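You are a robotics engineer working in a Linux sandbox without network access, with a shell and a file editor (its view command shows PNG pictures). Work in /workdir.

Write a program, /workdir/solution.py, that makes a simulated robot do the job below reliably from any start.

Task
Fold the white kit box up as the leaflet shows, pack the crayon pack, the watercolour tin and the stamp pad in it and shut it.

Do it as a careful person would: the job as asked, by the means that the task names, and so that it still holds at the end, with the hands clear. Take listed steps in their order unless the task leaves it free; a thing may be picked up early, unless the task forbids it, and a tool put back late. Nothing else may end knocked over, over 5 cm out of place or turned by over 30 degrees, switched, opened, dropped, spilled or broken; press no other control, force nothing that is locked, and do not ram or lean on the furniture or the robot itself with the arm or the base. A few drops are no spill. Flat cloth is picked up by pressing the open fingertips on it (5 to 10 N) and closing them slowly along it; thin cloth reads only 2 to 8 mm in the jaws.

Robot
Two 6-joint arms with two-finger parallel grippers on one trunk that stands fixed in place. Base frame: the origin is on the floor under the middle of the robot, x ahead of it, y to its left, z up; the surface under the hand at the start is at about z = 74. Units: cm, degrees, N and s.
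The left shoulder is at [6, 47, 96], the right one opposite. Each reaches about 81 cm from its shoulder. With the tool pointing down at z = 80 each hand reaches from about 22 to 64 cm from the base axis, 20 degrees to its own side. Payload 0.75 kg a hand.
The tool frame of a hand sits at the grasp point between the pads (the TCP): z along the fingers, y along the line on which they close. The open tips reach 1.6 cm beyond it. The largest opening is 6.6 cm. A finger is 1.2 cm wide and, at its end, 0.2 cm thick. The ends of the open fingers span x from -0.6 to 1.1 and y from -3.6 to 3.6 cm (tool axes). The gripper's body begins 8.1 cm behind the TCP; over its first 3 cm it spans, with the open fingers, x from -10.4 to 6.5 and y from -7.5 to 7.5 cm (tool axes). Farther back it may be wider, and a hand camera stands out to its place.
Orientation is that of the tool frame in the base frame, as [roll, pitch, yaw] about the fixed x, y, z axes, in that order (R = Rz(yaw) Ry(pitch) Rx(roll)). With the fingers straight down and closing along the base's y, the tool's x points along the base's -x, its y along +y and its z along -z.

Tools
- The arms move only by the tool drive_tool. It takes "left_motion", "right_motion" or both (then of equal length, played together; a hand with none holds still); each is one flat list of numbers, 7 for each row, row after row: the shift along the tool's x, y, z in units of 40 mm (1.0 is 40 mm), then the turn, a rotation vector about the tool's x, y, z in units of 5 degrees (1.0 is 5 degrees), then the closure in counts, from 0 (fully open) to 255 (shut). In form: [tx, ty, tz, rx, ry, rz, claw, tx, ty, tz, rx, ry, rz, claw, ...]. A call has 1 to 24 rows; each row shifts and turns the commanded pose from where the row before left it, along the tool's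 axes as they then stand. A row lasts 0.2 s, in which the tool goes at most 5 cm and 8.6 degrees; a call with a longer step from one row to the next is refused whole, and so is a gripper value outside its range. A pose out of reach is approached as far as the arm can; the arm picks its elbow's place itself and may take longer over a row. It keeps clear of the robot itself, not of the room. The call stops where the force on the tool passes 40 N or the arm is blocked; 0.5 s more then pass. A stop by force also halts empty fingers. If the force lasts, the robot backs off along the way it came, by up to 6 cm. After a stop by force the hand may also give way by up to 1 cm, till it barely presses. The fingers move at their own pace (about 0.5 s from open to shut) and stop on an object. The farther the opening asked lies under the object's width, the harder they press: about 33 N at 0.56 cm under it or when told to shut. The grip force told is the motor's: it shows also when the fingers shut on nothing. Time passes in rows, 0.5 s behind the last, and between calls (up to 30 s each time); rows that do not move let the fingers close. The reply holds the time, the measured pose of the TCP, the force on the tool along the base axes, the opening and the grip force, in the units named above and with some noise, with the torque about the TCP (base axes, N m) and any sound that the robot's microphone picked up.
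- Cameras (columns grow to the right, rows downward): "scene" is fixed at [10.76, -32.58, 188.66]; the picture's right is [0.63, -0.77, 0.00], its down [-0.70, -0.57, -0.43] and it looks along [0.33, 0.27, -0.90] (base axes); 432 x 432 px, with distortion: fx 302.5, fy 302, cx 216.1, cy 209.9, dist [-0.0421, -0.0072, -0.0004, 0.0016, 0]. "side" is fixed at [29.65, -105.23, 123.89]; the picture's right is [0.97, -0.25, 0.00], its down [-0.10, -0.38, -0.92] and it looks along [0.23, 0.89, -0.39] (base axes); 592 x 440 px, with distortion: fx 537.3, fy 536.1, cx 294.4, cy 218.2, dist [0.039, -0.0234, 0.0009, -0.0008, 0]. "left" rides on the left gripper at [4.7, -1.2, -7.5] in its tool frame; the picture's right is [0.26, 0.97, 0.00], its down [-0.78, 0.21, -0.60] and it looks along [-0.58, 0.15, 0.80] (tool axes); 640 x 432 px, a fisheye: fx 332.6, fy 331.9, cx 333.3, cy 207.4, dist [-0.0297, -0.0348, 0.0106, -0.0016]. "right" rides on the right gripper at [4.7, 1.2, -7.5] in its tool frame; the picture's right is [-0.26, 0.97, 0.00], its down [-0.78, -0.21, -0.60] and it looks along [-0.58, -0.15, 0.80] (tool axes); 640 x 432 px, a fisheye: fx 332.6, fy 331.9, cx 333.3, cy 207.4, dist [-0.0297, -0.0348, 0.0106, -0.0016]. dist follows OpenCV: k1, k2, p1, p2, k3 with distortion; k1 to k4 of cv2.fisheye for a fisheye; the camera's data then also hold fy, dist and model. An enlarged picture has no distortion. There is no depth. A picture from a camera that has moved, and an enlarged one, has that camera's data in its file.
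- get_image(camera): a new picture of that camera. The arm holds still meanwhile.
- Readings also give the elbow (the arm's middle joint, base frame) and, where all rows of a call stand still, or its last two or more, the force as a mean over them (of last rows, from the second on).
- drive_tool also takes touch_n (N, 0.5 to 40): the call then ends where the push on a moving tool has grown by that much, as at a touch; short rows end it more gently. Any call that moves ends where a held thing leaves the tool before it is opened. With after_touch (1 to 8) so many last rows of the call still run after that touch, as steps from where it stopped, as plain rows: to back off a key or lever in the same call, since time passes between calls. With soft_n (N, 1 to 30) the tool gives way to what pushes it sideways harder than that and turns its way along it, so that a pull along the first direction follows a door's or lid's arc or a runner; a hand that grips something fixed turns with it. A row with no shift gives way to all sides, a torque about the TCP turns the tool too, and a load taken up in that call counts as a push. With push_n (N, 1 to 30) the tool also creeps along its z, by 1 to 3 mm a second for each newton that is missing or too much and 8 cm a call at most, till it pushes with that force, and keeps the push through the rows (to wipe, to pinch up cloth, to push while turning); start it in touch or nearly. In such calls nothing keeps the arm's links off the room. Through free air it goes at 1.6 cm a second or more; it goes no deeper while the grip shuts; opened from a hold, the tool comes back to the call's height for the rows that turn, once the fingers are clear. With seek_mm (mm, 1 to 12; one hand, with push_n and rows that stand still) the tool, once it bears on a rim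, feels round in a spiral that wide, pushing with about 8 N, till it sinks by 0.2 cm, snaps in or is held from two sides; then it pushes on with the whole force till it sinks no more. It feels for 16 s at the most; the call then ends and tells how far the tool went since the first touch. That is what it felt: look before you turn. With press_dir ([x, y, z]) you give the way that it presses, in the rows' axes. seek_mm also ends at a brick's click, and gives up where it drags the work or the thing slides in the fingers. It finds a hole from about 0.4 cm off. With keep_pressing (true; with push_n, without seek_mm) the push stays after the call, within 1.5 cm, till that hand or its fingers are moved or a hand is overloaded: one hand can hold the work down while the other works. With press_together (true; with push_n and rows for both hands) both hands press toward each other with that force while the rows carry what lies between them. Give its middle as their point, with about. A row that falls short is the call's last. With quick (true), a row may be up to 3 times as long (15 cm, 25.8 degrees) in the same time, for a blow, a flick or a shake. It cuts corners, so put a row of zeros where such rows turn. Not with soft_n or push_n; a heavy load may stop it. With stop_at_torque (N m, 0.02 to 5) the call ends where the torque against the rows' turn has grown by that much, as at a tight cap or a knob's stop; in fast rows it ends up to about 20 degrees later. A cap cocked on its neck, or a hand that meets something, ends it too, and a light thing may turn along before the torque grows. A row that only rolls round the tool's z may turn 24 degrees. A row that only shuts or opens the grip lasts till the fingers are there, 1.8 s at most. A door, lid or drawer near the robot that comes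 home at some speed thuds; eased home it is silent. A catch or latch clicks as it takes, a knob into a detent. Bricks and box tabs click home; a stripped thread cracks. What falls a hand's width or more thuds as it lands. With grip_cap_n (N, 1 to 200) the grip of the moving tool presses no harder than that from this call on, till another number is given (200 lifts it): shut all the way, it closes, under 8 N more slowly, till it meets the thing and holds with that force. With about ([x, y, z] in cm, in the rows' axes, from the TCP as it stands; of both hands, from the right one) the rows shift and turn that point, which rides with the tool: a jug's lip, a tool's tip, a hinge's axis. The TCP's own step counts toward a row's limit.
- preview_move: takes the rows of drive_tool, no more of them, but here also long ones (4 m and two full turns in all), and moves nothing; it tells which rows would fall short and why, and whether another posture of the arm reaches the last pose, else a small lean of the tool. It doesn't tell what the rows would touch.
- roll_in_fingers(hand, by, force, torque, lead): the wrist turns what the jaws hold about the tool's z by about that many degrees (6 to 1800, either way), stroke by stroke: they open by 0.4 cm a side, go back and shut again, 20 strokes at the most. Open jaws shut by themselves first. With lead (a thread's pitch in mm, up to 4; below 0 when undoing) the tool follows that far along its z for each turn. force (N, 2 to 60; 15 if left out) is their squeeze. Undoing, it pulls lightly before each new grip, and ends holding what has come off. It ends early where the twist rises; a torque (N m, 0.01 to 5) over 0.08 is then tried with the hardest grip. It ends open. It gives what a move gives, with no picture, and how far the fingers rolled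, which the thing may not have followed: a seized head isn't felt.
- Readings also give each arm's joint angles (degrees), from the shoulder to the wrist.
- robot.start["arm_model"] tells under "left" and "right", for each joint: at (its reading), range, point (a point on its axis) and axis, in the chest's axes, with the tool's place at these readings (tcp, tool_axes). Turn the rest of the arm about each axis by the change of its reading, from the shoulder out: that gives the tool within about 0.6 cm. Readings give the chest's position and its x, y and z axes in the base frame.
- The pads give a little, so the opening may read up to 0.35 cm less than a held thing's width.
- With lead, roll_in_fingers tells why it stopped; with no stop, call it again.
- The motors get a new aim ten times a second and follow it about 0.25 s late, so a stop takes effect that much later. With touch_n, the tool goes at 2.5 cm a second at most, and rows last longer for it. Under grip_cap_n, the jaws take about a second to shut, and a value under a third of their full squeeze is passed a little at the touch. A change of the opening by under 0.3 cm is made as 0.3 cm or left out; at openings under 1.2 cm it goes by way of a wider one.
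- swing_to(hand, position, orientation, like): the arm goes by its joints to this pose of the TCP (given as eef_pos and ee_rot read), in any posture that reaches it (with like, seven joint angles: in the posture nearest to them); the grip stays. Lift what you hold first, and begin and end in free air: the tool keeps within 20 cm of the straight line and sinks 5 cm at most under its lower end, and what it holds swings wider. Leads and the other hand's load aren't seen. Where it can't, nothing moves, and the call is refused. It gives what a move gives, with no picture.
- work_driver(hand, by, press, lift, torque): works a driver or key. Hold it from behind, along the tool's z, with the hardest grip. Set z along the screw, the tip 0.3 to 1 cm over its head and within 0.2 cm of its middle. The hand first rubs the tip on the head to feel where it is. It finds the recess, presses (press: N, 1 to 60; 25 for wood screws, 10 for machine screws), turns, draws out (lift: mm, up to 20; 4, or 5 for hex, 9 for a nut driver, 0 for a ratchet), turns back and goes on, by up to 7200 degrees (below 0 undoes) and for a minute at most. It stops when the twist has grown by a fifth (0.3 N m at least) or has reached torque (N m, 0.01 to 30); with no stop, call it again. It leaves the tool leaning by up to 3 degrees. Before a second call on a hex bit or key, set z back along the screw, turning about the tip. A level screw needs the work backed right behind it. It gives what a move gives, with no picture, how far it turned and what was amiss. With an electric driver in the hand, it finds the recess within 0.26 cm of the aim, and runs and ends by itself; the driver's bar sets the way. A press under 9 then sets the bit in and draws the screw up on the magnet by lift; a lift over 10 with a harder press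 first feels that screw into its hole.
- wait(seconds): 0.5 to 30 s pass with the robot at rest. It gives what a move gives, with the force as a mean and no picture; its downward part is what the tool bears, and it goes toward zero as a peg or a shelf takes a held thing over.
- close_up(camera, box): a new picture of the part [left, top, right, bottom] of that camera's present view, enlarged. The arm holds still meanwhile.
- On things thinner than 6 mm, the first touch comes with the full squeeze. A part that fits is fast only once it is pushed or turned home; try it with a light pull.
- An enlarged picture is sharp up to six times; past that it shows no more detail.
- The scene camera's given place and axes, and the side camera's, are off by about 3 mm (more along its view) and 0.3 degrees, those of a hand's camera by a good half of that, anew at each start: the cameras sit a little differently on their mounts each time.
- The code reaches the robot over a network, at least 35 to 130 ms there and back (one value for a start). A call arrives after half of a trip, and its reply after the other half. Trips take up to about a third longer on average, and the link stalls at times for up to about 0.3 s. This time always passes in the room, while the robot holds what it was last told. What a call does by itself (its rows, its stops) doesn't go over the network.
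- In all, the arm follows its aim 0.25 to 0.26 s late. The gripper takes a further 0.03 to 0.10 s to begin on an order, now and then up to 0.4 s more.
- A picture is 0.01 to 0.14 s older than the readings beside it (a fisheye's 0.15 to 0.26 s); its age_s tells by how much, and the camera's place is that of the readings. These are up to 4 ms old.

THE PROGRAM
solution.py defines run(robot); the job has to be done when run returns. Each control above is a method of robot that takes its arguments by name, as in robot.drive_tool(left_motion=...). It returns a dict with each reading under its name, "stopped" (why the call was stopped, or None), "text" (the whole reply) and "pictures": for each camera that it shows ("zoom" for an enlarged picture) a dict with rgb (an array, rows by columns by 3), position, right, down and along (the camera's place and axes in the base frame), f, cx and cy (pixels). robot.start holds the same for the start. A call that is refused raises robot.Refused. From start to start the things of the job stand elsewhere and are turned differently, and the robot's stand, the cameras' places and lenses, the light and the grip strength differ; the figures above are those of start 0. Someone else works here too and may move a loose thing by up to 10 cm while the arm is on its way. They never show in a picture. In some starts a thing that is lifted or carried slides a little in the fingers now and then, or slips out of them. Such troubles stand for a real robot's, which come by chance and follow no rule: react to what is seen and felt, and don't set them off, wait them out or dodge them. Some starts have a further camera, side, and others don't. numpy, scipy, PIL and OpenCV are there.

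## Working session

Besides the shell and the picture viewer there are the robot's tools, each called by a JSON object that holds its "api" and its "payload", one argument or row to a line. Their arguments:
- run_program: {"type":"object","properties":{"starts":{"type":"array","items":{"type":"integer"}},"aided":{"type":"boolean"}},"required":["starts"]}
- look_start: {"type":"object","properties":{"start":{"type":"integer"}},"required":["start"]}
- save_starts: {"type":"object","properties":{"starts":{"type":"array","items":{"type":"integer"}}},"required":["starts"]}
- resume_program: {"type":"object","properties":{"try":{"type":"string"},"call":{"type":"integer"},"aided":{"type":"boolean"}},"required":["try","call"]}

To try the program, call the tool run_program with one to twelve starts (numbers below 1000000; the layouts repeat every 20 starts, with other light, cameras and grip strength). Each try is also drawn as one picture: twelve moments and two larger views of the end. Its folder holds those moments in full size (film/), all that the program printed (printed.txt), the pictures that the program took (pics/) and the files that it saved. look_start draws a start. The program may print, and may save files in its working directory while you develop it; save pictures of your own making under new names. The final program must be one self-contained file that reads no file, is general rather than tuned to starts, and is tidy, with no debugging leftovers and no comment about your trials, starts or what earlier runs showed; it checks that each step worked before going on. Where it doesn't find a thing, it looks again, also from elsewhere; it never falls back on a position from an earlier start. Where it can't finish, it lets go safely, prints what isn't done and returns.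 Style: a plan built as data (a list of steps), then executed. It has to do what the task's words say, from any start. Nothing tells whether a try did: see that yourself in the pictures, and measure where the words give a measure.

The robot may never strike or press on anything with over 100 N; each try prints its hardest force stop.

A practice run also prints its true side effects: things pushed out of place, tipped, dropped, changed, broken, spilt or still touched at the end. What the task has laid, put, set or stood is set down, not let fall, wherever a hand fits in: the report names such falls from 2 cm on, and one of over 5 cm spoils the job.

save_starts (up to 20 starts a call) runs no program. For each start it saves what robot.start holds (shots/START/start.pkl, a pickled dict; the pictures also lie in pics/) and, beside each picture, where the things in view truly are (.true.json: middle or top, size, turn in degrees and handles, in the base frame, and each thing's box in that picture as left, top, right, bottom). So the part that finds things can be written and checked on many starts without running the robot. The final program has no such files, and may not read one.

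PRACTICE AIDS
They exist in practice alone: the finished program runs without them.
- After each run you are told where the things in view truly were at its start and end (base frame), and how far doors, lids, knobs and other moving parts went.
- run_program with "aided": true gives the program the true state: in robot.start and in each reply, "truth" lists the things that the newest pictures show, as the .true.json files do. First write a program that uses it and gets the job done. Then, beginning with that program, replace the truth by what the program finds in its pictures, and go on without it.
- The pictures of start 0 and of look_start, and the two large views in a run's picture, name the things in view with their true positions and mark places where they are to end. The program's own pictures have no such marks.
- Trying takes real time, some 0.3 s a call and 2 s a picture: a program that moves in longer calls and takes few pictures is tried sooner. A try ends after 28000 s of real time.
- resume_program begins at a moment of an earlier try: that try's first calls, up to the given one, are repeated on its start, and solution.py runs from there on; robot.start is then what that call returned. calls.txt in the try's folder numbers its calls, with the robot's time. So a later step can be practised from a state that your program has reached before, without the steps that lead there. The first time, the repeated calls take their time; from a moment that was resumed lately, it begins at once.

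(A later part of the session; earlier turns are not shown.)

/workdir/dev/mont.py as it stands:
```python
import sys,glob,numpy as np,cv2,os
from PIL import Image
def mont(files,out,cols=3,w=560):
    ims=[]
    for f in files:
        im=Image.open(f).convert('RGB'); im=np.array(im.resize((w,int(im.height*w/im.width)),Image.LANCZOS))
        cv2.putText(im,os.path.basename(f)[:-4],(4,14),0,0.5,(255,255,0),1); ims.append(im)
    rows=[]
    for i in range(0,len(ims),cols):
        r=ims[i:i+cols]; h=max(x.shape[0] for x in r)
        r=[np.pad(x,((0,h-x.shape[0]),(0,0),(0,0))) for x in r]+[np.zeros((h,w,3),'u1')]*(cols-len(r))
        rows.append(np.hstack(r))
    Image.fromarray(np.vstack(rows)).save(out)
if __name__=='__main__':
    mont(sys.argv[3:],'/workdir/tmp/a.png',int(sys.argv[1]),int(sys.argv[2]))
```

```bash
cd /workdir; cat tmp/x2.py; echo ------; cat tmp/x3.py; echo -----; cat dev/hook.py; cat build.sh; cat o.sh
```

```text
def square_ear(job, ear):
    def bending(box): return box.until(box.folded({ear: 156}), 6)
    side = side_of(ear)
    grip = max((Grip(RIGHT, ear, (12.7 * side, -12.3), 90 + side * (90 - t), face) for t in (0, 12, 24, -12) for face in (1, -1)), key=lambda g: min(1, grip_ease(g, job.box, bending(job.box))))
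    print(grip, grip_ease(grip, job.box, bending(job.box)))
    box = job.take([grip], bending, opening=3.5, depth=5.0)
    job.carry([grip], bending(box)); job.arms.wait(3); job.see()
    job.carry([grip], job.box.until(job.box.folded({ear: 91}), 5))
    job.release([RIGHT], 2.5, 5.0); job.see()

def raise_back(job):
    arms = job.arms
    def push(box):
        spots = [(box(0, -34, 4.5), 33), (box(0, -25.5, 3.0), 33)]
        spots += [(box.folded(back=back, lid=lid).point("lid", 0, -13.47 - out, -0.3), dip) for back, lid, out, dip in (
            (20, 24, 9.8, 5), (50, 28, 9.9, 8), (78, 33, 10.1, 22), (91, 36, 10.2, 32), (91, 50, 10.4, 38))]
        return [tool_at(spot, aim(box.heading + 90, dip, 90)) for spot, dip in spots]
    job.approach({RIGHT: push}); way = push(job.box)
    for pose in way[1:]:
        arms.go(RIGHT, pose, pace=1.2); job.see()
    arms.wait(3)
    arms.go(RIGHT, *way[-2:1:-1], pace=1.5); arms.go(RIGHT, way[2].backed(4)); job.see()

def fork(box, dip, v, z, roll, opening=OPEN):
    axes = aim(box.heading + 90, dip, roll)
    return tool_at(box(0, v, z), axes, opening, TIP - Y * np.sign(axes[2, 1]) * opening / 2)

def shut(job):
    arms = job.arms
    def pushes(roll):
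        return lambda box: [fork(box, *stage, roll) for stage in ((24, -24, 3.6), (22, -12, 3.4), (24, -8.4, 3.7), (36, -8.4, 3.7), (48, -8.4, 3.7))]
    push = job.easiest(RIGHT, [pushes(90), pushes(-90)])
    print('ease', way_ease(RIGHT, push(job.box)))
    job.approach({RIGHT: push})
    way = push(job.box)
    for pose in way[1:]:
        arms.go(RIGHT, pose, pace=1.2); job.see()
    mark(job, 'forked')
    arms.lift([LEFT], 1.0); arms.go(LEFT, arms.pose(LEFT).shifted(job.box.direction(0, 3)))
    box = job.see(job.box.folded(back=90, lid=50))
    axes, corner = aim(box.heading - 90, 45), np.array([-0.2, 0, 1.6])
    def tuck(state): return tool_at(state.point('flap', 0, -31.1, -CARD / 2), axes, 0, corner)
    arms.go(LEFT, tuck(box).backed(3)); arms.settle({LEFT: tuck(box).backed(0.5)})
    for state in (box, box.folded(back=90, lid=65, flap=80), box.folded(back=90, lid=68, flap=104), box.folded(back=90, lid=73, flap=104), box.folded(back=90, lid=77, flap=101)):
        arms.go(LEFT, tuck(state), pace=0.7); job.see()
    mark(job, 'tucked')
    arms.go(LEFT, arms.pose(LEFT).shifted(job.box.direction(0, 2.5, 0.5)), pace=0.7); job.see()
    arms.go(LEFT, arms.pose(LEFT).shifted(Z * 5))
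    arms.go(LEFT, tool_at(job.box(0, 5.3, 11), axes))
    arms.press({LEFT: tool_at(job.box(0, 5.3, 5.9), axes)}, 12)
    arms.wait(2); job.see(); print('clicks', arms.clicks)
    mark(job, 'pressed')
    arms.go(RIGHT, arms.pose(RIGHT).backed(6)); job.see()
    arms.lift([LEFT], 8); job.see()
    arms.wait(10); job.park(); job.see()

def extra(job):
    bring(job, (38, -5, -5))
    job.hold_down(LEFT, (0, 7.6, 5.9), aim(-90, 45), 16)
    for ear in ('near back ear', 'far back ear'): square_ear(job, ear)
    mark(job, 'ears')
    raise_back(job); mark(job, 'raised')
    shut(job)
------

def fork(box, upper, lower, roll):
    """The pose with one fingertip at each of two points of the box's middle plane; the hand is above their line."""
    across, span = box.direction(1, 0), np.linalg.norm(upper - lower)
    pointing = np.cross(across, upper - lower); pointing *= -np.sign(pointing[2])
    return tool_at((upper + lower) / 2, tool_axes(pointing, (upper - lower) * roll), span)

def shut(job):
    arms = job.arms
    def pushes(roll):
        def at(box, v, z, dip): return fork(box, box(0, v, z) + box.direction(0, np.sin(np.radians(dip)), np.cos(np.radians(dip))) * OPEN, box(0, v, z), roll)
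        return lambda box: [at(box, *stage) for stage in ((-24, 3.6, 24), (-12, 3.5, 23), (-8.5, 3.9, 24), (-8.5, 3.9, 42))]
    push = job.easiest(RIGHT, [pushes(1), pushes(-1)])
    job.approach({RIGHT: push})
    arms.go(RIGHT, *push(job.box)[1:], pace=1.2); job.see()
    arms.lift([LEFT], 1.0); arms.go(LEFT, arms.pose(LEFT).shifted(job.box.direction(0, 5)))
    job.see(job.box.folded(back=89, lid=58))
    def tucks(roll):
        def way(box):
            def top(lid): return box.folded(lid=lid + 90 - box.angles['back']).point('lid', 0, -27.4, -CARD / 2)
            def side(lid, flap): return box.folded(lid=lid + 90 - box.angles['back'], flap=flap).point('flap', 0, -31.2, -CARD / 2)
            now = box.angles['back'] + box.angles['lid'] - 90
            first = fork(box, top(now), side(now, 100), roll)
            return [first.backed(5).shifted(Z * 0.8), first.backed(2).shifted(Z * 0.5), first, fork(box, top(68), side(68, 104), roll), fork(box, top(74), side(74, 104), roll), fork(box, top(79), side(79, 99), roll),
                    fork(box, top(80), box(0, 9.0, 6.0), roll), fork(box, top(85), box(0, 9.1, 4.3), roll), fork(box, top(91), box(0, 8.4, 2.8), roll)]
        return way
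    tuck = job.easiest(LEFT, [tucks(1), tucks(-1)]); print(way_ease(LEFT, tuck(job.box)))
    job.approach({LEFT: tuck}); way = tuck(job.box)
    arms.settle({LEFT: way[1]})
    for pose in way[2:]:
        arms.go(LEFT, pose, pace=0.7); job.see()
    arms.go(RIGHT, arms.pose(RIGHT).shifted(job.box.direction(0, 0.5))); job.see()
    arms.bear({LEFT: 8})
    arms.wait(2); job.see(); print('clicks', arms.clicks)
    mark(job, 'pressed')
    arms.go(RIGHT, arms.pose(RIGHT).backed(6)); job.see()
    arms.arm[LEFT].force = 0 * Z
    arms.go(LEFT, arms.pose(LEFT).backed(6)); job.see()
    arms.wait(10); job.park(); job.see(); arms.wait(30); job.see()

def extra(job):
    shut(job)
-----


# ================================================================ development hook
import sys, pickle, traceback, os, time
np.set_printoptions(suppress=True, linewidth=200, precision=2)
TRUTH = {'right side': ('near', (-12.06, 0), (-9.4, 0)), 'left side': ('far', (12.06, 0), (9.4, 0)),
         'right front ear': ('near front ear', (-12.05, 10.76), (-12.12, 7.82)), 'right back ear': ('near back ear', (-12.05, -10.76), (-12.12, -7.82)),
         'left front ear': ('far front ear', (12.05, 10.76), (12.12, 7.82)), 'left back ear': ('far back ear', (12.05, -10.76), (12.12, -7.82)),
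         'front wall': ('front', (0, 10.82), (0, 8.15)), 'wall top': ('top', (0, 13.8), (0, 13.46)), 'inner wall': ('inner', (0, 16.74), (0, 14.12)),
         'back wall': ('back', (0, -10.82), (0, -8.15)), 'lid': ('lid', (0, -21.14), (0, -13.47)),
         'right lid wing': ('near wing', (-11, -21.47), (-8.95, -21.15)), 'left lid wing': ('far wing', (11, -21.47), (8.95, -21.15))}
SHORT = {n: ''.join(w[0] for w in n.split()).upper() if ' ' in n else n for n in CREASES}


def from_truth(truth, fresh, expected=None):
    a = {**(expected.angles if expected else {}), **{(TRUTH[n][0] if n in TRUTH else 'flap'): t['now'] for n, t in truth.items() if 'now' in t and n in fresh}}
    m = Box([0, 0, 0], np.eye(3), a); A = []; B = []
    def chain(k): return k == 'base' or (any(TRUTH.get(n, [0])[0] == k for n in fresh) and chain(PANELS[k].parent))
    for n in fresh:
        t = truth[n]
        if n == 'white kit box' and 'centre' in t and t.get('size', [0, 0, 0])[2] < 0.5: A.append(np.zeros(3)); B.append(t['centre'])
        if n in TRUTH:
            k, ce, pv = TRUTH[n]
            if chain(PANELS[k].parent) and 'pivot' in t: A.append(m.point(k, *pv)); B.append(t['pivot'])
            if chain(k) and 'centre' in t: A.append(m.point(k, *ce)); B.append(t['centre'])
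    if len(A) < 3: return None
    A = np.array(A); B = np.array(B, float)
    R = Rotation.align_vectors(B - B.mean(0), A - A.mean(0))[0].as_matrix()
    return Box(B.mean(0) - R @ A.mean(0), R, a)


def brief(b, o=None):
    return (f"{np.round(b.middle, 1)} th {b.heading:.0f} up {np.round(np.degrees(np.arcsin(b.axes[2, :2])))} "
            + ' '.join(f'{SHORT[k]}={v:.0f}' for k, v in b.angles.items() if abs(v - (o.angles[k] if o else 0)) > 1.9))


class Spy:
    """counts calls and gathers the truth"""
    def __init__(s, robot):
        s.robot, s.start, s.Refused = robot, robot.start, robot.Refused
        s.n, s.truth, s.fresh, s.shots, s.t = 0, {}, [], [], 0
    def __getattr__(s, tool):
        def call(**k):
            try: r = getattr(s.robot, tool)(**k)
            except s.Refused as e: print('  REFUSED', tool, str(e)[:200]); raise
            s.n += 1; s.t = r.get('t', s.t)
            if tool in ('get_image', 'close_up'):
                p = dict(next(iter(r['pictures'].values()))); name = f"v{s.n:04d}_{k['camera']}.png"
                if PICTURES: cv2.imwrite(name, p['rgb'][..., ::-1])
                p['rgb'] = name; s.shots.append((k['camera'], p, k.get('box')))
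                for t in r.get('truth') or []:
                    n = t['name'].replace('white kit box ', ''); s.truth[n] = t
                    if n not in s.fresh: s.fresh.append(n)
            else:
                s.fresh, s.shots = [], []
                extra = [l for l in r['text'].split('\n') if not re.match(r'(t:|left_|right_|chest|left joints|right joints|stops so far|$)', l)]
                if extra: print(f'  [{s.n}] TXT', ' | '.join(extra)[:200])
            return r
        return call


def hands_line(job, box):
    out = ''
    for h in HANDS:
        r = job.arms.reached(h)
        if hand_gap(h, r, box.points()) < 1.5:
            out += f" | {h[0].upper()} {np.round(box.local(r.tip), 1)} e{np.round(box.axes.T @ (r.tip - job.arms.pose(h).tip), 1)} F{np.round(box.axes.T @ job.arms.readings[h + '_force']).astype(int)} w{job.arms.width(h)}"
    return out


LOG = []
_see = Job.see
if 'Eyes' not in globals():
    class Eyes:
        def __init__(s, arms): s.arms = arms


def shoot(job, box, hands):
    for cam in ('scene', 'side'):
        c = job.arms.robot.cams.get(cam)
        if c is None: continue
        P = box.points() if box else np.array([[25, -40, 74], [65, 20, 74], [25, 40, 74], [65, -40, 74.]])
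        d = P - c['position']; q = np.c_[d @ c['right'], d @ c['down']] / (d @ c['along'])[:, None] * c['f'] + [c['cx'], c['cy']]
        m = 5 * c['f'] / (d @ c['along']).mean(); H, W = c['rgb'].shape[:2]
        lo, hi = np.clip(q.min(0) - m, 0, [W, H]), np.clip(q.max(0) + m, 0, [W, H])
        job.arms.robot.close_up(camera=cam, box=[int(x) for x in (*lo, *hi)])
    for h in hands: job.arms.robot.get_image(camera=h)


def dev_see(job, expected=None, hands=()):
    spy = job.arms.robot; expected = expected or job.box; fake = type(spy.robot).__name__ == 'Fake'
    if fake:
        job.box = expected or spy.robot.box; return job.box
    if MODE == 'truth':
        if PICTURES: shoot(job, expected, [h for h in HANDS if h in hands or (expected and hand_gap(h, job.arms.reached(h), expected.points()) < 1.5)])
        else: spy.get_image(camera='scene')
        true = job.box = from_truth(spy.truth, spy.fresh, expected) or expected
    else:
        try: _see(job, expected, hands)
        finally: true = from_truth(spy.truth, spy.fresh, job.box) if spy.truth else None
    caller = sys._getframe(1).f_code.co_name
    line = f'[{spy.n}] {spy.t:.0f}s {caller}: {brief(true or job.box, LOG[-1]["shown"] if LOG else None)}{hands_line(job, true or job.box)}'
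    if MODE != 'truth' and true:
        bad = {SHORT[k]: round(job.box.angles[k] - v) for k, v in true.angles.items() if abs(job.box.angles[k] - v) > 5}
        line += f' ## off {np.round(job.box.middle - true.middle, 1)} {angle_between(job.box.axes, true.axes):.0f}d {bad or ""}'
    print(line, flush=True)
    plain = lambda b: b and (b.middle, b.axes, b.angles)
    LOG.append(dict(n=spy.n, caller=caller, step=STATE['step'], shots=list(spy.shots), hands=list(hands), shown=true or job.box, true=plain(true), expected=plain(expected), found=plain(job.box),
                    truth=dict(spy.truth), fresh=list(spy.fresh), joints={h: job.arms.read_joints(h) for h in HANDS}, error={h: job.arms.arm[h].error.copy() for h in HANDS},
                    readings={k: v for k, v in job.arms.readings.items() if k not in ('pictures', 'truth', 'arm_model')}))
    return job.box


Job.see = dev_see
STATE = {'step': 0}


def freeze(x):
    if isinstance(x, Box): return ('Box', x.middle, x.axes, x.angles)
    if isinstance(x, Pose): return ('Pose', *x)
    if isinstance(x, dict): return {k: freeze(v) for k, v in x.items()}
    return x


def thaw(x):
    if isinstance(x, tuple) and x and isinstance(x[0], str) and x[0] in ('Box', 'Pose'): return {'Box': Box, 'Pose': Pose}[x[0]](*x[1:])
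    if isinstance(x, dict): return {k: thaw(v) for k, v in x.items()}
    return x


def mark(job, key):
    spy = job.arms.robot
    MARKS[key] = pickle.loads(pickle.dumps(dict(n=spy.n, truth=spy.truth, cams=spy.cams, arm={h: freeze(vars(a)) for h, a in job.arms.arm.items()}, clicks=job.arms.clicks,
                      readings={k: v for k, v in job.arms.readings.items() if k not in ('pictures', 'truth')},
                      job=freeze({k: v for k, v in vars(job).items() if k not in ('arms', 'eyes')}), eyes=freeze({k: v for k, v in vars(job.eyes).items() if k != 'arms'}))))
    print(f'== mark {key} call {spy.n} t {spy.t:.0f}', flush=True)


MARKS = {}


def where():
    tb = sys.exc_info()[2]
    while tb.tb_next: tb = tb.tb_next
    L = tb.tb_frame.f_locals
    print('   ', {k: (np.round(v[-1]) if k == 'q' and v is not None and np.ndim(v) == 2 else v) for k, v in L.items() if k in ('q', 'joints', 'hand', 'needed')}, L['best'][0] if 'best' in L else '')


def run(robot):
    old = sys.stdout; sys.stdout = open('out.txt', 'w'); spy = Spy(robot); t0 = time.time()
    try:
        first = 0
        if RESUME and (robot.start['t'] > 0 or type(robot).__name__ == 'Fake'):
            MARKS.update(pickle.load(open(RESUME[0] + '/marks.pkl', 'rb'))); s = MARKS[RESUME[1]]
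            spy.start = {**s['readings'], 'pictures': s['cams']}; job = Job(spy)
            spy.n, spy.truth, spy.cams, job.arms.clicks = s['n'], s['truth'], s['cams'], s['clicks']
            for h in HANDS: vars(job.arms.arm[h]).update(thaw(s['arm'][h]))
            vars(job).update(thaw(s['job'])); vars(job.eyes).update(thaw(s['eyes']))
            for k in [k for k, v in MARKS.items() if v['n'] > s['n']]: del MARKS[k]
            first = RESUME[1] if isinstance(RESUME[1], int) else len(PLAN)
        else:
            spy.cams = {k: v for k, v in robot.start['pictures'].items() if k in ('scene', 'side')}
            job = Job(spy); start(job)
        for number in range(first, min(len(PLAN), LAST)):
            STATE['step'] = number; mark(job, number); print('==', PLAN[number].name)
            if not carry_out(job, PLAN[number]):
                print('NOT DONE', PLAN[number].name); break
        else:
            if first < min(len(PLAN), LAST): mark(job, min(len(PLAN), LAST))
            if 'extra' in globals(): extra(job)
        print('END', brief(job.box), 'real', round(time.time() - t0))
    except Exception:
        traceback.print_exc(file=sys.stdout, limit=-4); where()
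    finally:
        for e in LOG: e.pop('shown', None)
        pickle.dump(MARKS, open('marks.pkl', 'wb')); pickle.dump(LOG, open('log.pkl', 'wb'))
        sys.stdout.close(); sys.stdout = old
#!/bin/bash
# ./build.sh                 final program
# ./build.sh MODE [pics=1] [last=N] [resume=RUN:MARK] [extra=FILE]   with the development hook (MODE truth|vision)
cd /workdir; cat src/a_geometry.py src/b_box.py src/c_vision.py src/d_arms.py src/e_steps.py src/f_plan.py > solution.py
[ -z "$1" ] && exit
mode=$1; shift; pics=0; last=99; resume=; extra=
for a in "$@"; do eval "$a"; done
cat dev/hook.py >> solution.py
echo "MODE, PICTURES, LAST, RESUME = '$mode', $pics, $last, None" >> solution.py
if [ -n "$resume" ]; then r=$(ls -d /workdir/runs/${resume%%:*}* | head -1); k=${resume##*:}; [[ $k =~ ^[0-9]+$ ]] || k="'$k'"
  echo "RESUME = ('$r', $k)" >> solution.py; python3 -c "import pickle;print('$(basename $r)', 'call', pickle.load(open('$r/marks.pkl','rb'))[$k]['n'])"; fi
[ -n "$extra" ] && cat $extra >> solution.py
true
#!/bin/bash
# out.txt of the newest run (all its starts), or of runs matching $1
n=${1:-$(ls /workdir/runs | tail -1 | cut -c1-3)}; for d in /workdir/runs/$n*/; do echo "#### $d"; cut -c1-${W:-210} $d/out.txt | tail -${T:-1000}; done
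```

```bash
cd /workdir; cat dev/dry2.py; cat dev/S.py; cat dev/ov.py; cat dev/geo.py; ls dev runs | head -120
```

```text
"""offline dry run of solution.py (truth build): python3 dev/dry2.py START ; V=1 prints all"""
import sys,os,pickle,json,re,time,importlib.util,numpy as np
from scipy.spatial.transform import Rotation as Rot
spec=importlib.util.spec_from_file_location('sol','/workdir/solution.py'); S=importlib.util.module_from_spec(spec); spec.loader.exec_module(S)
class Fake:
    class Refused(Exception): pass
    def __init__(s,n):
        s.start=pickle.load(open(f'/workdir/shots/{n}/start.pkl','rb'))
        T={t['name'].replace('white kit box ',''):t for t in json.load(open(f'/workdir/shots/{n}/pics/000_scene.true.json'))['things']}
        s.box=S.from_truth(T,list(T)); s.truth=T
        s.r={k:v for k,v in s.start.items() if k!='pictures'}
        if S.RESUME: s.r=pickle.load(open(S.RESUME[0]+'/marks.pkl','rb'))[S.RESUME[1]]['readings']
        s.r['text']=''; s.r['stopped']=None; s.n=0; s.worst={}
    def put(s,h):
        a=s.job.arms.arm[h]; q=a.q; p,R=S.forward(h,q)[:2]; r=s.r=dict(s.r)
        r[h+'_eef_pos']=list(p); r[h+'_ee_rot']=list(Rot.from_matrix(R).as_euler('xyz',degrees=True)); r[h+'_joint angles']=list(np.insert(q,2,0)); r[h+'_width']=max(a.opening,0.3)
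    def drive_tool(s,**k):
        s.n+=1; s.r['t']+=0.5+0.2*max(len(k.get(h+'_motion',[])) for h in S.HANDS)/7
        for h in S.HANDS:
            if h+'_motion' in k:
                for row in np.reshape(k[h+'_motion'],(-1,7)): assert np.linalg.norm(row[:3])<=1.25 and np.linalg.norm(row[3:6])<=1.72,row
                s.put(h)
        return s.r
    def swing_to(s,hand,like,**k): s.job.arms.arm[hand].q=np.delete(like,2); s.put(hand); return s.r
    def wait(s,seconds): s.r['t']+=seconds; return s.r
    def close_up(s,**k): return {'pictures':{'zoom':None}}
    def get_image(s,camera): return {'pictures':{camera:None}}
f=Fake(sys.argv[1]); init=S.Job.__init__
def grab(j,r): init(j,r); f.job=j
S.Job.__init__=grab; play=S.Arms.play
def check(a,tracks,**o):
    who=[x.function for x in __import__('inspect').stack()[1:5] if x.function not in('move','go')][:2]
    n=len(next(iter(tracks.values()))); w={}
    for i in range(n):
        P={h:S.Pose(*S.forward(h,tracks[h][i][0])[:2],tracks[h][i][1]) if h in tracks else a.pose(h) for h in S.HANDS}
        w['arms']=min(w.get('arms',9),S.arms_gap(P)-1.5)
        for h in tracks:
            w[h+' room']=min(w.get(h+' room',9),S.room_gap(S.hand_points(h,P[h]))-0.5); w[h+' ease']=min(w.get(h+' ease',9),S.track_ease(np.array([tracks[h][i][0]]))-0.5)
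            w[h+' table']=min(w.get(h+' table',9),S.hand_points(h,P[h],S.BODY_ONLY)[:,2].min()-74.7)
    bad={k:round(v,1) for k,v in w.items() if v<0}
    if bad: print('  CLOSE',who,bad)
    return play(a,tracks,**o)
S.Arms.play=check
S.carry_out=lambda job,step:(step.action(job,**step.settings),print('   ->',S.brief(job.box),round(f.r['t'])),True)[-1]
os.chdir('/workdir/tmp'); S.run(f)
print('\n'.join(l[:200] for l in open('out.txt').read().split('\n') if os.environ.get('V') or not l.startswith('== mark')))
import sys; sys.path.insert(0,'/workdir')
from solution import *
import itertools
WALLS=dict(near=80,far=80,**{e:82 for e in EARS})
TRAY=dict(near=89,far=89,front=90,top=81,inner=98,back=35,**{e:(90 if 'front' in e else 82) for e in EARS})
def why(hand,way,boxes):
    e,q=best_posture(hand,way)
    if q is None or e<-5: return 'reach'
    t=follow(hand,way,q)
    return dict(joints=round(e,1),q0=np.round(t[0]).astype(int),q1=np.round(t[-1]).astype(int),room=round(min(room_gap(hand_points(hand,p)) for p in way),1),table=round(min(hand_points(hand,p,BODY_ONLY)[:,2].min()-74 for p in way),1),box=round(min(hand_gap(hand,p,b.points(),BODY_ONLY) for p,b in zip(way,boxes)),1))
def best(f,*grids,n=8):
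    out=sorted(((round(float(f(*a)),2),a) for a in itertools.product(*grids)),key=lambda x:-x[0])[:n]
    for o in out: print('  ',o)
    return out
def fingers(hand,way,box,skip=()):
    """gap from fingers to each other panel"""
    out={n:round(float(min(hand_gap(hand,p,box.points([n]),slice(0,2)) for a,b in zip(way,way[1:]) for p in (a,a.toward(b,.5),b))),1) for n in PANELS if n not in skip}
    return {k:v for k,v in out.items() if v<1}
"""overlay true box on the pictures of a log entry: python3 dev/ov.py RUN N"""
import sys,glob,pickle; sys.path.insert(0,'/workdir/dev')
from S import *
import geo
d=glob.glob(f'/workdir/runs/{sys.argv[1]}*')[0]; L=pickle.load(open(d+'/log.pkl','rb')); ims=[]
for e in L:
    if str(e['n']) not in sys.argv[2:]: continue
    b=Box(*e['true'])
    for cam,p,_ in e['shots']:
        im=cv2.imread(d+'/'+p['rgb']); s=800/im.shape[1]; im=cv2.resize(im,None,fx=s,fy=s,interpolation=cv2.INTER_CUBIC)
        for n,pa in PANELS.items():
            r=pa.outline
            for a,c in zip(r,r[1:]+r[:1]):
                P=along(b.point(n,*a),b.point(n,*c),1.0)
                if ((P-p['position'])@p['along']).min()>0: cv2.polylines(im,[np.int32(((geo.project(p,P)+.5)*s-.5)*16)],False,(0,0,255),1,cv2.LINE_AA,4)
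        f=f'/workdir/tmp/ov{len(ims)}.png'; cv2.imwrite(f,im); ims.append(f)
import os; os.system(f'python3 /workdir/dev/mont.py {2 if len(ims)<5 else 3} {800 if len(ims)<5 else 640} '+' '.join(ims))
import numpy as np, cv2, json
from scipy.spatial.transform import Rotation as Rot
from scipy.spatial import ConvexHull
def rot(axis,deg):
    a=np.asarray(axis,float); return Rot.from_rotvec(a/np.linalg.norm(a)*np.radians(deg)).as_matrix()
X,Y,Z=np.eye(3)
def rpy(r): return Rot.from_euler('xyz',r,degrees=True).as_matrix()
SH={'left':np.array([6,47,96.]),'right':np.array([6,-47,96.])}
L1,OFF,L2,L3=30.594,11.31,30.0,20.0
def fk(h,q):
    s=1 if h=='right' else -1
    q1,q2,q4,q5,q6,q7=q
    R=rot(Z,s*q1); e=SH[h]+R@rot(Y,q2+OFF)@Z*L1
    R=R@rot(Y,q2+q4); w=e+R@Z*L2
    R=R@rot(Z,s*q5)@rot(Y,q6)@rot(Z,s*q7)
    return w+R@Z*L3,R,e,w
def ik(h,p,R,near=None):
    s=1 if h=='right' else -1
    w=p-R[:,2]*L3-SH[h]; hd=np.degrees(np.arctan2(w[1],w[0])); r=np.hypot(w[0],w[1]); d=np.linalg.norm(w)
    c=(d*d-L1*L1-L2*L2)/(2*L1*L2)
    if c>1: return None
    b=np.arccos(c); a=np.arctan2(r,w[2])-np.arctan2(L2*np.sin(b),L1+L2*np.cos(b))
    q2=np.degrees(a)-OFF; q4=np.degrees(b)+OFF
    M=(rot(Z,hd)@rot(Y,q2+q4)).T@R
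    q6=np.degrees(np.arccos(np.clip(M[2,2],-1,1))); q5=np.degrees(np.arctan2(M[1,2],M[0,2])); q7=np.degrees(np.arctan2(M[2,1],-M[2,0]))
    wrap=lambda a:(a+180)%360-180
    sols=[np.array([s*hd,q2,q4,s*q5,q6,s*q7]),np.array([s*hd,q2,q4,wrap(s*q5+180),-q6,wrap(s*q7+180)])]
    if near is None: return sols[0]
    return min(sols,key=lambda q:np.abs(q-near).sum())
def box_pts(x,y,z): return np.array([[a,b,c] for a in x for b in y for c in z],float)
FING=np.array([[-0.2,0,1.6],[0.85,0,1.6],[-0.2,0.2,1.6],[0.85,0.2,1.6],
  [-2.6,0,-3.2],[-2.6,1.9,-3.2],[1.9,0,-3.2],[1.9,1.9,-3.2],
  [3.1,0.4,-5.0],[3.1,2.7,-5.0],[-3.7,0,-6.5],[-3.7,2.7,-6.5],[3.1,0.4,-6.5],[3.1,2.7,-6.5],
  [-3.7,0,-8.2],[-3.7,2.7,-8.2],[1.5,0,-8.2],[1.5,2.7,-8.2]])
def hand_parts(w,h='right'):
    a=FING+[0,w/2,0]; b=a*[1,-1,1]
    s=1 if h=='right' else -1
    return [a,b,box_pts([-3.2,1.6],[-7.5,7.5],[-7.2,-10.6]),box_pts([-2.4,2.4],[-2.2,2.2],[-10.6,-22]),
       box_pts([-11.2,-6.3],[-2.2,2.2],[-9.8,-14]),box_pts([3.9,6.4],[s*1.2-1.1,s*1.2+1.1],[-7.2,-9.6])]
def project(c,P):
    d=np.array(P,float)-np.array(c['position'])
    x=d@np.array(c['right']);y=d@np.array(c['down']);z=d@np.array(c['along'])
    k=c.get('dist'); f=c['f']; fy=c.get('fy',f)
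    if k is None: a,b=x/z,y/z
    elif c['model']=='fisheye':
        r=np.hypot(x,y)+1e-9; t=np.arctan2(r,z); td=t*(1+k[0]*t**2+k[1]*t**4+k[2]*t**6+k[3]*t**8); a,b=x/r*td,y/r*td
    else:
        x,y=x/z,y/z; r2=x*x+y*y; g=1+k[0]*r2+k[1]*r2**2+k[4]*r2**3
        a=x*g+2*k[2]*x*y+k[3]*(r2+2*x*x); b=y*g+k[2]*(r2+2*y*y)+2*k[3]*x*y
    return np.stack([a*f+c['cx'],b*fy+c['cy']],-1)
def load(p):
    from PIL import Image
    p=p[:-4] if p.endswith('.png') else p
    c=json.load(open(p+'.json')); c['rgb']=np.array(Image.open(p+'.png').convert('RGB'))
    for k in ['position','right','down','along']: c[k]=np.array(c[k])
    return c
_H={}
def hull(pts):
    H=ConvexHull(pts); E=set()
    for s in H.simplices:
        for i in range(3): E.add(tuple(sorted((s[i],s[(i+1)%3]))))
    S=[pts[a]+(pts[b]-pts[a])*t for a,b in E for t in np.linspace(0,1,max(2,int(np.linalg.norm(pts[a]-pts[b])/0.7)+1))]
    return np.unique(np.round(H.equations,5),axis=0),np.unique(np.round(S,2),axis=0)
def hand_hulls(w,h):
    k=(round(w,1),h)
    if k not in _H: _H[k]=[hull(p) for p in hand_parts(k[0],h)]
    return _H[k]
PARTS=['f+','f-','body','wrist','d405','cam']
def pts_to_hand(P,h,p,R,w):
    L=(P-p)@R; return [float((L@E[:,:3].T+E[:,3]).max(1).min()) for E,S in hand_hulls(w,h)]
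def hand_pts(h,p,R,w): return np.vstack([S for E,S in hand_hulls(w,h)])@R.T+p
def clearance(L,Rr):
    a=pts_to_hand(hand_pts('right',*Rr),'left',*L); b=pts_to_hand(hand_pts('left',*L),'right',*Rr)
    return round(min(min(a),min(b)),1),PARTS[int(np.argmin(a))],PARTS[int(np.argmin(b))]
def width(g): return 6.6*(1-g/255)
dev:
S.py
__pycache__
box.py
chain.py
ctl.py
dry.py
dry2.py
fitk.py
geo.py
hook.py
lib0.py
lid.py
mont.py
opt.py
ov.py
rect.py
scan.py
steps.py

runs:
002_start3
003_start0
004_start0
005_start0
006_start0
007_start0
008_start0
009_start0
010_start0
011_start0
012_start0
013_start0
014_start0
015_start12
016_start0
017_start0
018_start0
019_start0
020_start0
021_start0
022_start0
023_start4
024_start4
025_start4
026_start4
027_start4
028_start4
029_start0
030_start0
031_start0
032_start4
033_start4
034_start4
035_start4
036_start4
037_start4
038_start4
039_start4
040_start4
041_start4
042_start4
043_start4
044_start4
045_start4
046_start4
047_start4
048_start4
049_start4
050_start4
051_start4
052_start4
053_start4
054_start4
055_start4
056_start4
057_start4
058_start4
059_start4
060_start4
061_start4
062_start4
063_start4
064_start4
065_start4
066_start0
066_start12
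066_start4
066_start7
067_start12
069_start4
070_start0
070_start4
070_start7
071_start4
072_start4
073_start4
074_start4
075_start4
076_start4
077_start4
078_start4
079_start4
080_start4
081_start4
082_start4
```

```bash
cd /workdir; ./o.sh 082; ./o.sh 081; ./o.sh 080 | tail -40; ls runs/082_start4 runs/080_start4 | head -80; ls pics tmp | head -80
```

```text
#### /workdir/runs/082_start4/
[700] 871s approach: [38.3 -4.9 74.1] th -4 up [0. 0.] front=90 top=78 inner=101 back=39 lid=22 flap=64 near=89 NFE=90 NBE=91 NW=100 far=90 FFE=90 FBE=91 FW=102 | L [-0.2  7.7  5.9] e[-0.2  0.1 -0.1] F[ 1  1 22
[706] 877s shut: [38.3 -4.9 74.2] th -4 up [-0. -0.] back=90 lid=55 | L [-0.2  7.6  5.9] e[-0.2  0.1 -0.1] F[ 0  1 23] w0.0 | R [ 0.3 -6.5  6.5] e[ 0.3 -0.2  0.2] F[-1 -4 -4] w6.59
[711] 880s shut: [38.3 -4.1 74.1] th -4 up [-0.  0.] back=88 lid=52 | R [ 0.3 -6.9  6.8] e[0.2 0.1 0.5] F[-1 -1 -4] w6.59
1.05
[719] 896s approach: [38.9  2.1 74.1] th -5 up [ 0. -0.] back=63 lid=34 | R [  0.4 -13.    7.2] e[0.4 0.3 0.9] F[ 2  1 -3] w6.59
Traceback (most recent call last):
  File "solution.py", line 1358, in extra
    shut(job)
    ~~~~^^^^^
  File "solution.py", line 1344, in shut
    job.approach({LEFT: tuck}); way = tuck(job.box)
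    ~~~~~~~~~~~~^^^^^^^^^^^^^^
  File "solution.py", line 660, in approach
    self.arms.travel(hand, way[0], self.box, best_posture(hand, way)[1])
    ~~~~~~~~~~~~~~~~^^^^^^^^^^^^^^^^^^^^^^^^^^^^^^^^^^^^^^^^^^^^^^^^^^^^
  File "solution.py", line 570, in travel
    raise Setback("a pose is out of reach")
<run_path>.Setback: a pose is out of reach
    {'hand': 'left', 'q': None} 
#### /workdir/runs/081_start4/
[699] 862s approach: [38.3 -4.9 74.1] th -4 up [0. 0.] front=90 top=78 inner=101 back=39 lid=22 flap=64 near=89 NFE=90 NBE=92 NW=100 far=90 FFE=90 FBE=91 FW=102 | L [-0.2  7.7  5.9] e[-0.2  0.1 -0.1] F[ 0  0 22
[705] 868s shut: [38.3 -4.9 74.3] th -4 up [-0. -1.] back=90 lid=59 | L [-0.2  7.6  5.9] e[-0.2  0.1 -0.1] F[ 0  2 23] w0.0 | R [ 0.2 -6.5  5.9] e[ 0.2 -0.2  0.2] F[-2 -7 -4] w6.59
  [707] TXT stopped in row 1 (right hand): the force on the tool passed its limit at 43 N (the readings are from after the stop); the commanded pose is now the measured one
Traceback (most recent call last):
  File "solution.py", line 1331, in shut
    arms.settle({RIGHT: at(job.box, 52, roll)}); job.see()
    ~~~~~~~~~~~^^^^^^^^^^^^^^^^^^^^^^^^^^^^^^^^
  File "solution.py", line 514, in settle
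    self.move({hand: [goals[hand].shifted(np.clip(miss, -1, 1))] for hand, miss in missing.items()})
    ~~~~~~~~~^^^^^^^^^^^^^^^^^^^^^^^^^^^^^^^^^^^^^^^^^^^^^^^^^^^^^^^^^^^^^^^^^^^^^^^^^^^^^^^^^^^^^^^
  File "solution.py", line 504, in move
    self.play(tracks, **options)
    ~~~~~~~~~^^^^^^^^^^^^^^^^^^^
  File "solution.py", line 475, in play
    raise Setback(stopped.split("(the readings")[0])
<run_path>.Setback: stopped in row 1 (right hand): the force on the tool passed its limit at 43 N 
    {'hand': 'right'} 
[613] 784s take: [38.2 -5.  74.2] th -4 up [ 0. -0.] NBE=72 | L [-0.2  7.6  6. ] e[-0.2 -0.1 -0. ] F[ 3 -4 21] w0.0 | R [-5.1 -9.3  3.2] e[ 0.1  0.1 -0.2] F[3 4 2] w0.19
[619] 793s square_ear: [38.2 -4.9 74.2] th -4 up [ 0. -1.] NBE=157 | L [-0.2  7.5  6. ] e[-0.1 -0.1 -0. ] F[ 3 -1 22] w0.0 | R [-7.8 -3.5  3.2] e[-0.2  0.2  0.2] F[-4 -8  4] w0.22
[625] 800s square_ear: [38.2 -4.9 74.2] th -4 up [ 0. -0.] NBE=92 | L [-0.2  7.5  6. ] e[-0.1 -0.  -0. ] F[ 2 -1 22] w0.0
Grip(hand='right', panel='far back ear', spot=(12.7, -12.3), heading=180, face=1, lead=0) 1.3
[630] 802s approach: [38.2 -4.9 74.2] th -4 up [-0.  0.]  | L [-0.2  7.6  6. ] e[-0.2  0.  -0.1] F[ 2 -1 22] w0.0
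[639] 808s take: [38.2 -4.9 74.1] th -4 up [-0. -0.] FBE=78 | L [-0.2  7.6  6. ] e[-0.2  0.  -0.1] F[ 3 -2 22] w0.0 | R [ 5.  -8.7  3. ] e[-0.1 -0.1 -0.4] F[4 1 6] w0.19
[645] 817s square_ear: [38.3 -4.9 74.2] th -4 up [-0.  0.] FBE=156 | L [-0.2  7.6  6. ] e[-0.2  0.1 -0.1] F[ 2 -1 23] w0.0 | R [ 7.5 -3.8  3.1] e[-0.1 -0.1  0. ] F[-11 -10   5] w0.19
[651] 824s square_ear: [38.3 -4.9 74.2] th -4 up [-0.  0.] FBE=91 | L [-0.2  7.6  6. ] e[-0.2  0.1 -0.1] F[ 1 -1 22] w0.0
== mark ears call 651 t 824
[657] 834s approach: [38.3 -4.9 74.2] th -4 up [-0. -0.]  | L [-0.2  7.6  6. ] e[-0.2  0.1 -0.1] F[ 2  0 22] w0.0
[663] 838s raise_back: [38.3 -4.9 74.2] th -4 up [ 0. -0.] back=12 lid=11 | L [-0.2  7.6  5.9] e[-0.2  0.1 -0.1] F[ 0  0 22] w0.0 | R [  0.  -25.6   3. ] e[ 0.1 -0.   0. ] F[-4 -1  4] w0.0
[668] 841s raise_back: [38.3 -4.9 74.2] th -4 up [-0. -0.] back=25 lid=19 | L [-0.2  7.6  5.9] e[-0.2  0.1 -0.1] F[ 1  0 22] w0.0 | R [  0.2 -20.4   8.4] e[ 0.3 -0.  -0. ] F[-4 -1  5] w0.0
[673] 844s raise_back: [38.3 -4.9 74.2] th -4 up [ 0. -0.] back=47 lid=35 | L [-0.2  7.6  5.9] e[-0.2  0.1 -0.1] F[ 1  0 22] w0.0 | R [  0.2 -13.9  14. ] e[ 0.2 -0.   0.3] F[-1 -2 -6] w0.0
[678] 846s raise_back: [38.3 -4.9 74.2] th -4 up [-0. -0.] back=67 lid=52 | L [-0.2  7.6  5.9] e[-0.2  0.1 -0.1] F[ 0  0 23] w0.0 | R [ 0.2 -5.9 14.9] e[0.2 0.  0.2] F[ 0 -1 -5] w0.0
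[683] 848s raise_back: [38.3 -4.9 74.1] th -4 up [-0.  0.] back=78 lid=56 NBE=98 | L [-0.2  7.6  5.9] e[-0.2  0.1 -0.1] F[ 1  0 23] w0.0 | R [ 0.1 -2.2 13.9] e[ 0.1 -0.   0.2] F[-6 -6  4] w0.0
[688] 850s raise_back: [38.3 -4.9 74.1] th -4 up [-0. -0.] back=84 lid=63 NBE=92 | L [-0.2  7.6  5.9] e[-0.2  0.1 -0.1] F[ 1  0 22] w0.0 | R [-0.   0.  12.2] e[-0.   0.2  0. ] F[-5 -5  3] w0.0
[694] 860s raise_back: [38.3 -4.9 74.1] th -4 up [0. 0.] back=39 lid=22 | L [-0.2  7.7  5.9] e[-0.2  0.1 -0.1] F[ 1  1 22] w0.0
== mark raised call 694 t 860
ease 1.3
[699] 862s approach: [38.3 -4.9 74.1] th -4 up [0. 0.]  | L [-0.2  7.7  5.9] e[-0.2  0.1 -0.2] F[ 0  1 22] w0.0
[705] 866s shut: [38.3 -4.9 74.1] th -4 up [-0. -0.] back=70 lid=37 | L [-0.2  7.7  5.9] e[-0.2  0.1 -0.2] F[ 0  0 22] w0.0 | R [  0.1 -10.8   6.5] e[0.1 0.  0. ] F[-4 -4  4] w6.59
[710] 869s shut: [38.3 -4.9 74.2] th -4 up [-0. -0.] back=90 | L [-0.2  7.7  5.9] e[-0.2  0.1 -0.2] F[ 0  1 22] w0.0 | R [ 0.2 -7.4  6.6] e[ 0.2 -0.3 -0.1] F[-2 -7 -5] w6.59
[715] 871s shut: [38.3 -4.9 74.2] th -4 up [-0. -1.] lid=51 | L [-0.2  7.6  5.9] e[-0.2  0.1 -0.2] F[-1  2 22] w0.0 | R [ 0.3 -6.8  6.4] e[ 0.3 -0.2  0.2] F[ 0 -5 -5] w6.59
[720] 873s shut: [38.3 -4.9 74.1] th -4 up [-0. -0.] lid=61 | L [-0.2  7.7  5.9] e[-0.2  0.1 -0.1] F[-1  2 24] w0.0 | R [ 0.3 -6.1  6.4] e[ 0.3 -0.2  0.5] F[-2 -6 -1] w6.59
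== mark forked call 720 t 873
[725] 876s shut: [38.4 -4.3 74.1] th -4 up [ 0. -0.] lid=56 | R [ 0.3 -6.4  6.8] e[0.3 0.2 0.9] F[-1 -1 -1] w6.59
[732] 879s shut: [38.4 -4.1 74.1] th -4 up [-0.  0.] flap=76 | L [ 0.  7. 12.] e[ 0.1  0.1 -0.2] F[-7  7  2] w0.0 | R [ 0.3 -6.5  6.9] e[0.3 0.3 1. ] F[ 0 -1 -1] w6.59
[737] 882s shut: [38.4 -4.2 74.1] th -4 up [-0.  0.] back=88 lid=67 flap=79 | L [0.1 7.6 9.4] e[ 0.1  0.1 -0.1] F[1 0 4] w0.0 | R [ 0.3 -6.3  7. ] e[0.4 0.3 1. ] F[ 1  0 -2] w6.59
[742] 883s shut: [38.4 -4.  74.1] th -4 up [-0.  0.] lid=60 flap=85 | L [0.1 6.8 8.2] e[ 0.1  0.2 -0.2] F[-6  6  3] w0.0 | R [ 0.3 -6.5  7. ] e[0.4 0.3 1.1] F[ 0 -2  0] w6.59
[747] 885s shut: [38.4 -4.  74.1] th -4 up [-0.  0.] flap=64 | L [-0.   6.9  6.9] e[-0.   0.  -0.2] F[2 0 3] w0.0 | R [ 0.3 -6.5  7. ] e[0.4 0.3 1.1] F[ 0 -1 -1] w6.59
[752] 887s shut: [38.4 -3.9 74.1] th -4 up [0. 0.]  | L [0.  6.9 6. ] e[ 0.1 -0.1 -0. ] F[ 0 -2  4] w0.0 | R [ 0.3 -6.5  7.1] e[0.4 0.4 1.1] F[ 2  0 -2] w6.59
== mark tucked call 752 t 887
[756] 889s shut: [38.5 -3.  74.1] th -4 up [0. 0.] back=84 lid=57 | L [0.  8.5 6.7] e[ 0.  -0.1  0.1] F[ 7 -6 -5] w0.0 | R [ 0.3 -7.4  7.1] e[0.4 0.4 1.2] F[ 0  0 -1] w6.59
[767] 898s shut: [38.6 -2.8 74.1] th -4 up [ 0. -0.] lid=52 | L [-0.3  5.1  4.8] e[-0.2  0.  -0.1] F[-3  1 17] w0.0 | R [ 0.3 -7.5  7.3] e[0.5 0.5 1.4] F[1 0 0] w6.59
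clicks 2
== mark pressed call 767 t 898
[771] 900s shut: [38.6 -2.8 74.1] th -4 up [-0. -0.] back=63 lid=38 | L [-0.3  5.1  4.8] e[-0.2 -0.  -0.1] F[-3  0 16] w0.0 | R [ -0.1 -12.1  10.7] e[ 0.  -0.   0.3] F[ 6  4 -5] w6.59
[775] 903s shut: [38.6 -2.8 74.1] th -4 up [-0.  0.]  | R [ -0.2 -12.2  10.7] e[-0.  -0.2  0.3] F[ 5  5 -4] w6.59
[782] 924s shut: [38.4 -2.6 74.1] th -5 up [-0.  0.] back=46 lid=26
END [38.4 -2.6 74.1] th -5 up [-0.  0.] front=90 top=78 inner=101 back=46 lid=26 flap=64 near=89 NFE=90 NBE=91 NW=100 far=90 FFE=90 FBE=91 FW=102 real 318
runs/080_start4:
calls.txt
film
film.png
log.pkl
marks.pkl
out.txt
pics
printed.txt
solution.py
v0575_scene.png
v0576_side.png
v0577_left.png
v0583_scene.png
v0584_side.png
v0585_left.png
v0591_scene.png
v0592_side.png
v0594_scene.png
v0595_side.png
v0596_left.png
v0602_scene.png
v0603_side.png
v0604_left.png
v0605_right.png
v0610_scene.png
v0611_side.png
v0612_left.png
v0613_right.png
v0616_scene.png
v0617_side.png
v0618_left.png
v0619_right.png
v0623_scene.png
v0624_side.png
v0625_left.png
v0627_scene.png
v0628_side.png
v0629_left.png
v0630_right.png
v0636_scene.png
v0637_side.png
v0638_left.png
v0639_right.png
v0642_scene.png
v0643_side.png
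v0644_left.png
v0645_right.png
v0649_scene.png
v0650_side.png
v0651_left.png
v0654_scene.png
v0655_side.png
v0656_left.png
v0657_right.png
v0660_scene.png
v0661_side.png
v0662_left.png
v0663_right.png
v0665_scene.png
v0666_side.png
v0667_left.png
v0668_right.png
v0670_scene.png
v0671_side.png
v0672_left.png
v0673_right.png
v0675_scene.png
v0676_side.png
v0677_left.png
v0678_right.png
v0680_scene.png
v0681_side.png
v0682_left.png
v0683_right.png
v0685_scene.png
v0686_side.png
v0687_left.png
v0688_right.png
v0692_scene.png
pics:

tmp:
a.png
b.png
fr.py
fr2.py
fr3.py
log.pkl
marks.pkl
o1
o2
out.txt
ov0.png
ov1.png
ov2.png
ov3.png
ov4.png
ov5.png
ov6.png
s1.py
s2.py
s3.py
s4.py
s5.py
s6.py
s7.py
s8.py
s9.py
scenes0.png
scenes1.png
t1.py
t10.py
t11.py
t2.py
t3.py
t4.py
t5.py
t6.py
t7.py
t8.py
t9.py
x1.py
x2.py
x3.py
```

View /workdir/start0/pics/000_scene.png

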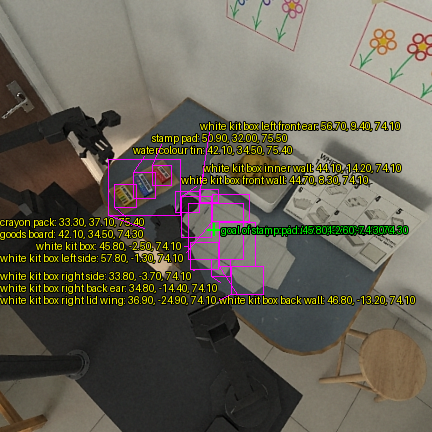

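```bash
cd /workdir; ls runs/082_start4; python3 dev/mont.py 2 800 runs/082_start4/v070[3-6]*.png runs/082_start4/v071[6-9]*.png
```

```text
calls.txt
film
film.png
log.pkl
marks.pkl
out.txt
pics
printed.txt
solution.py
v0697_scene.png
v0698_side.png
v0699_left.png
v0700_right.png
v0703_scene.png
v0704_side.png
v0705_left.png
v0706_right.png
v0709_scene.png
v0710_side.png
v0711_right.png
v0716_scene.png
v0717_side.png
v0718_left.png
v0719_right.png
```

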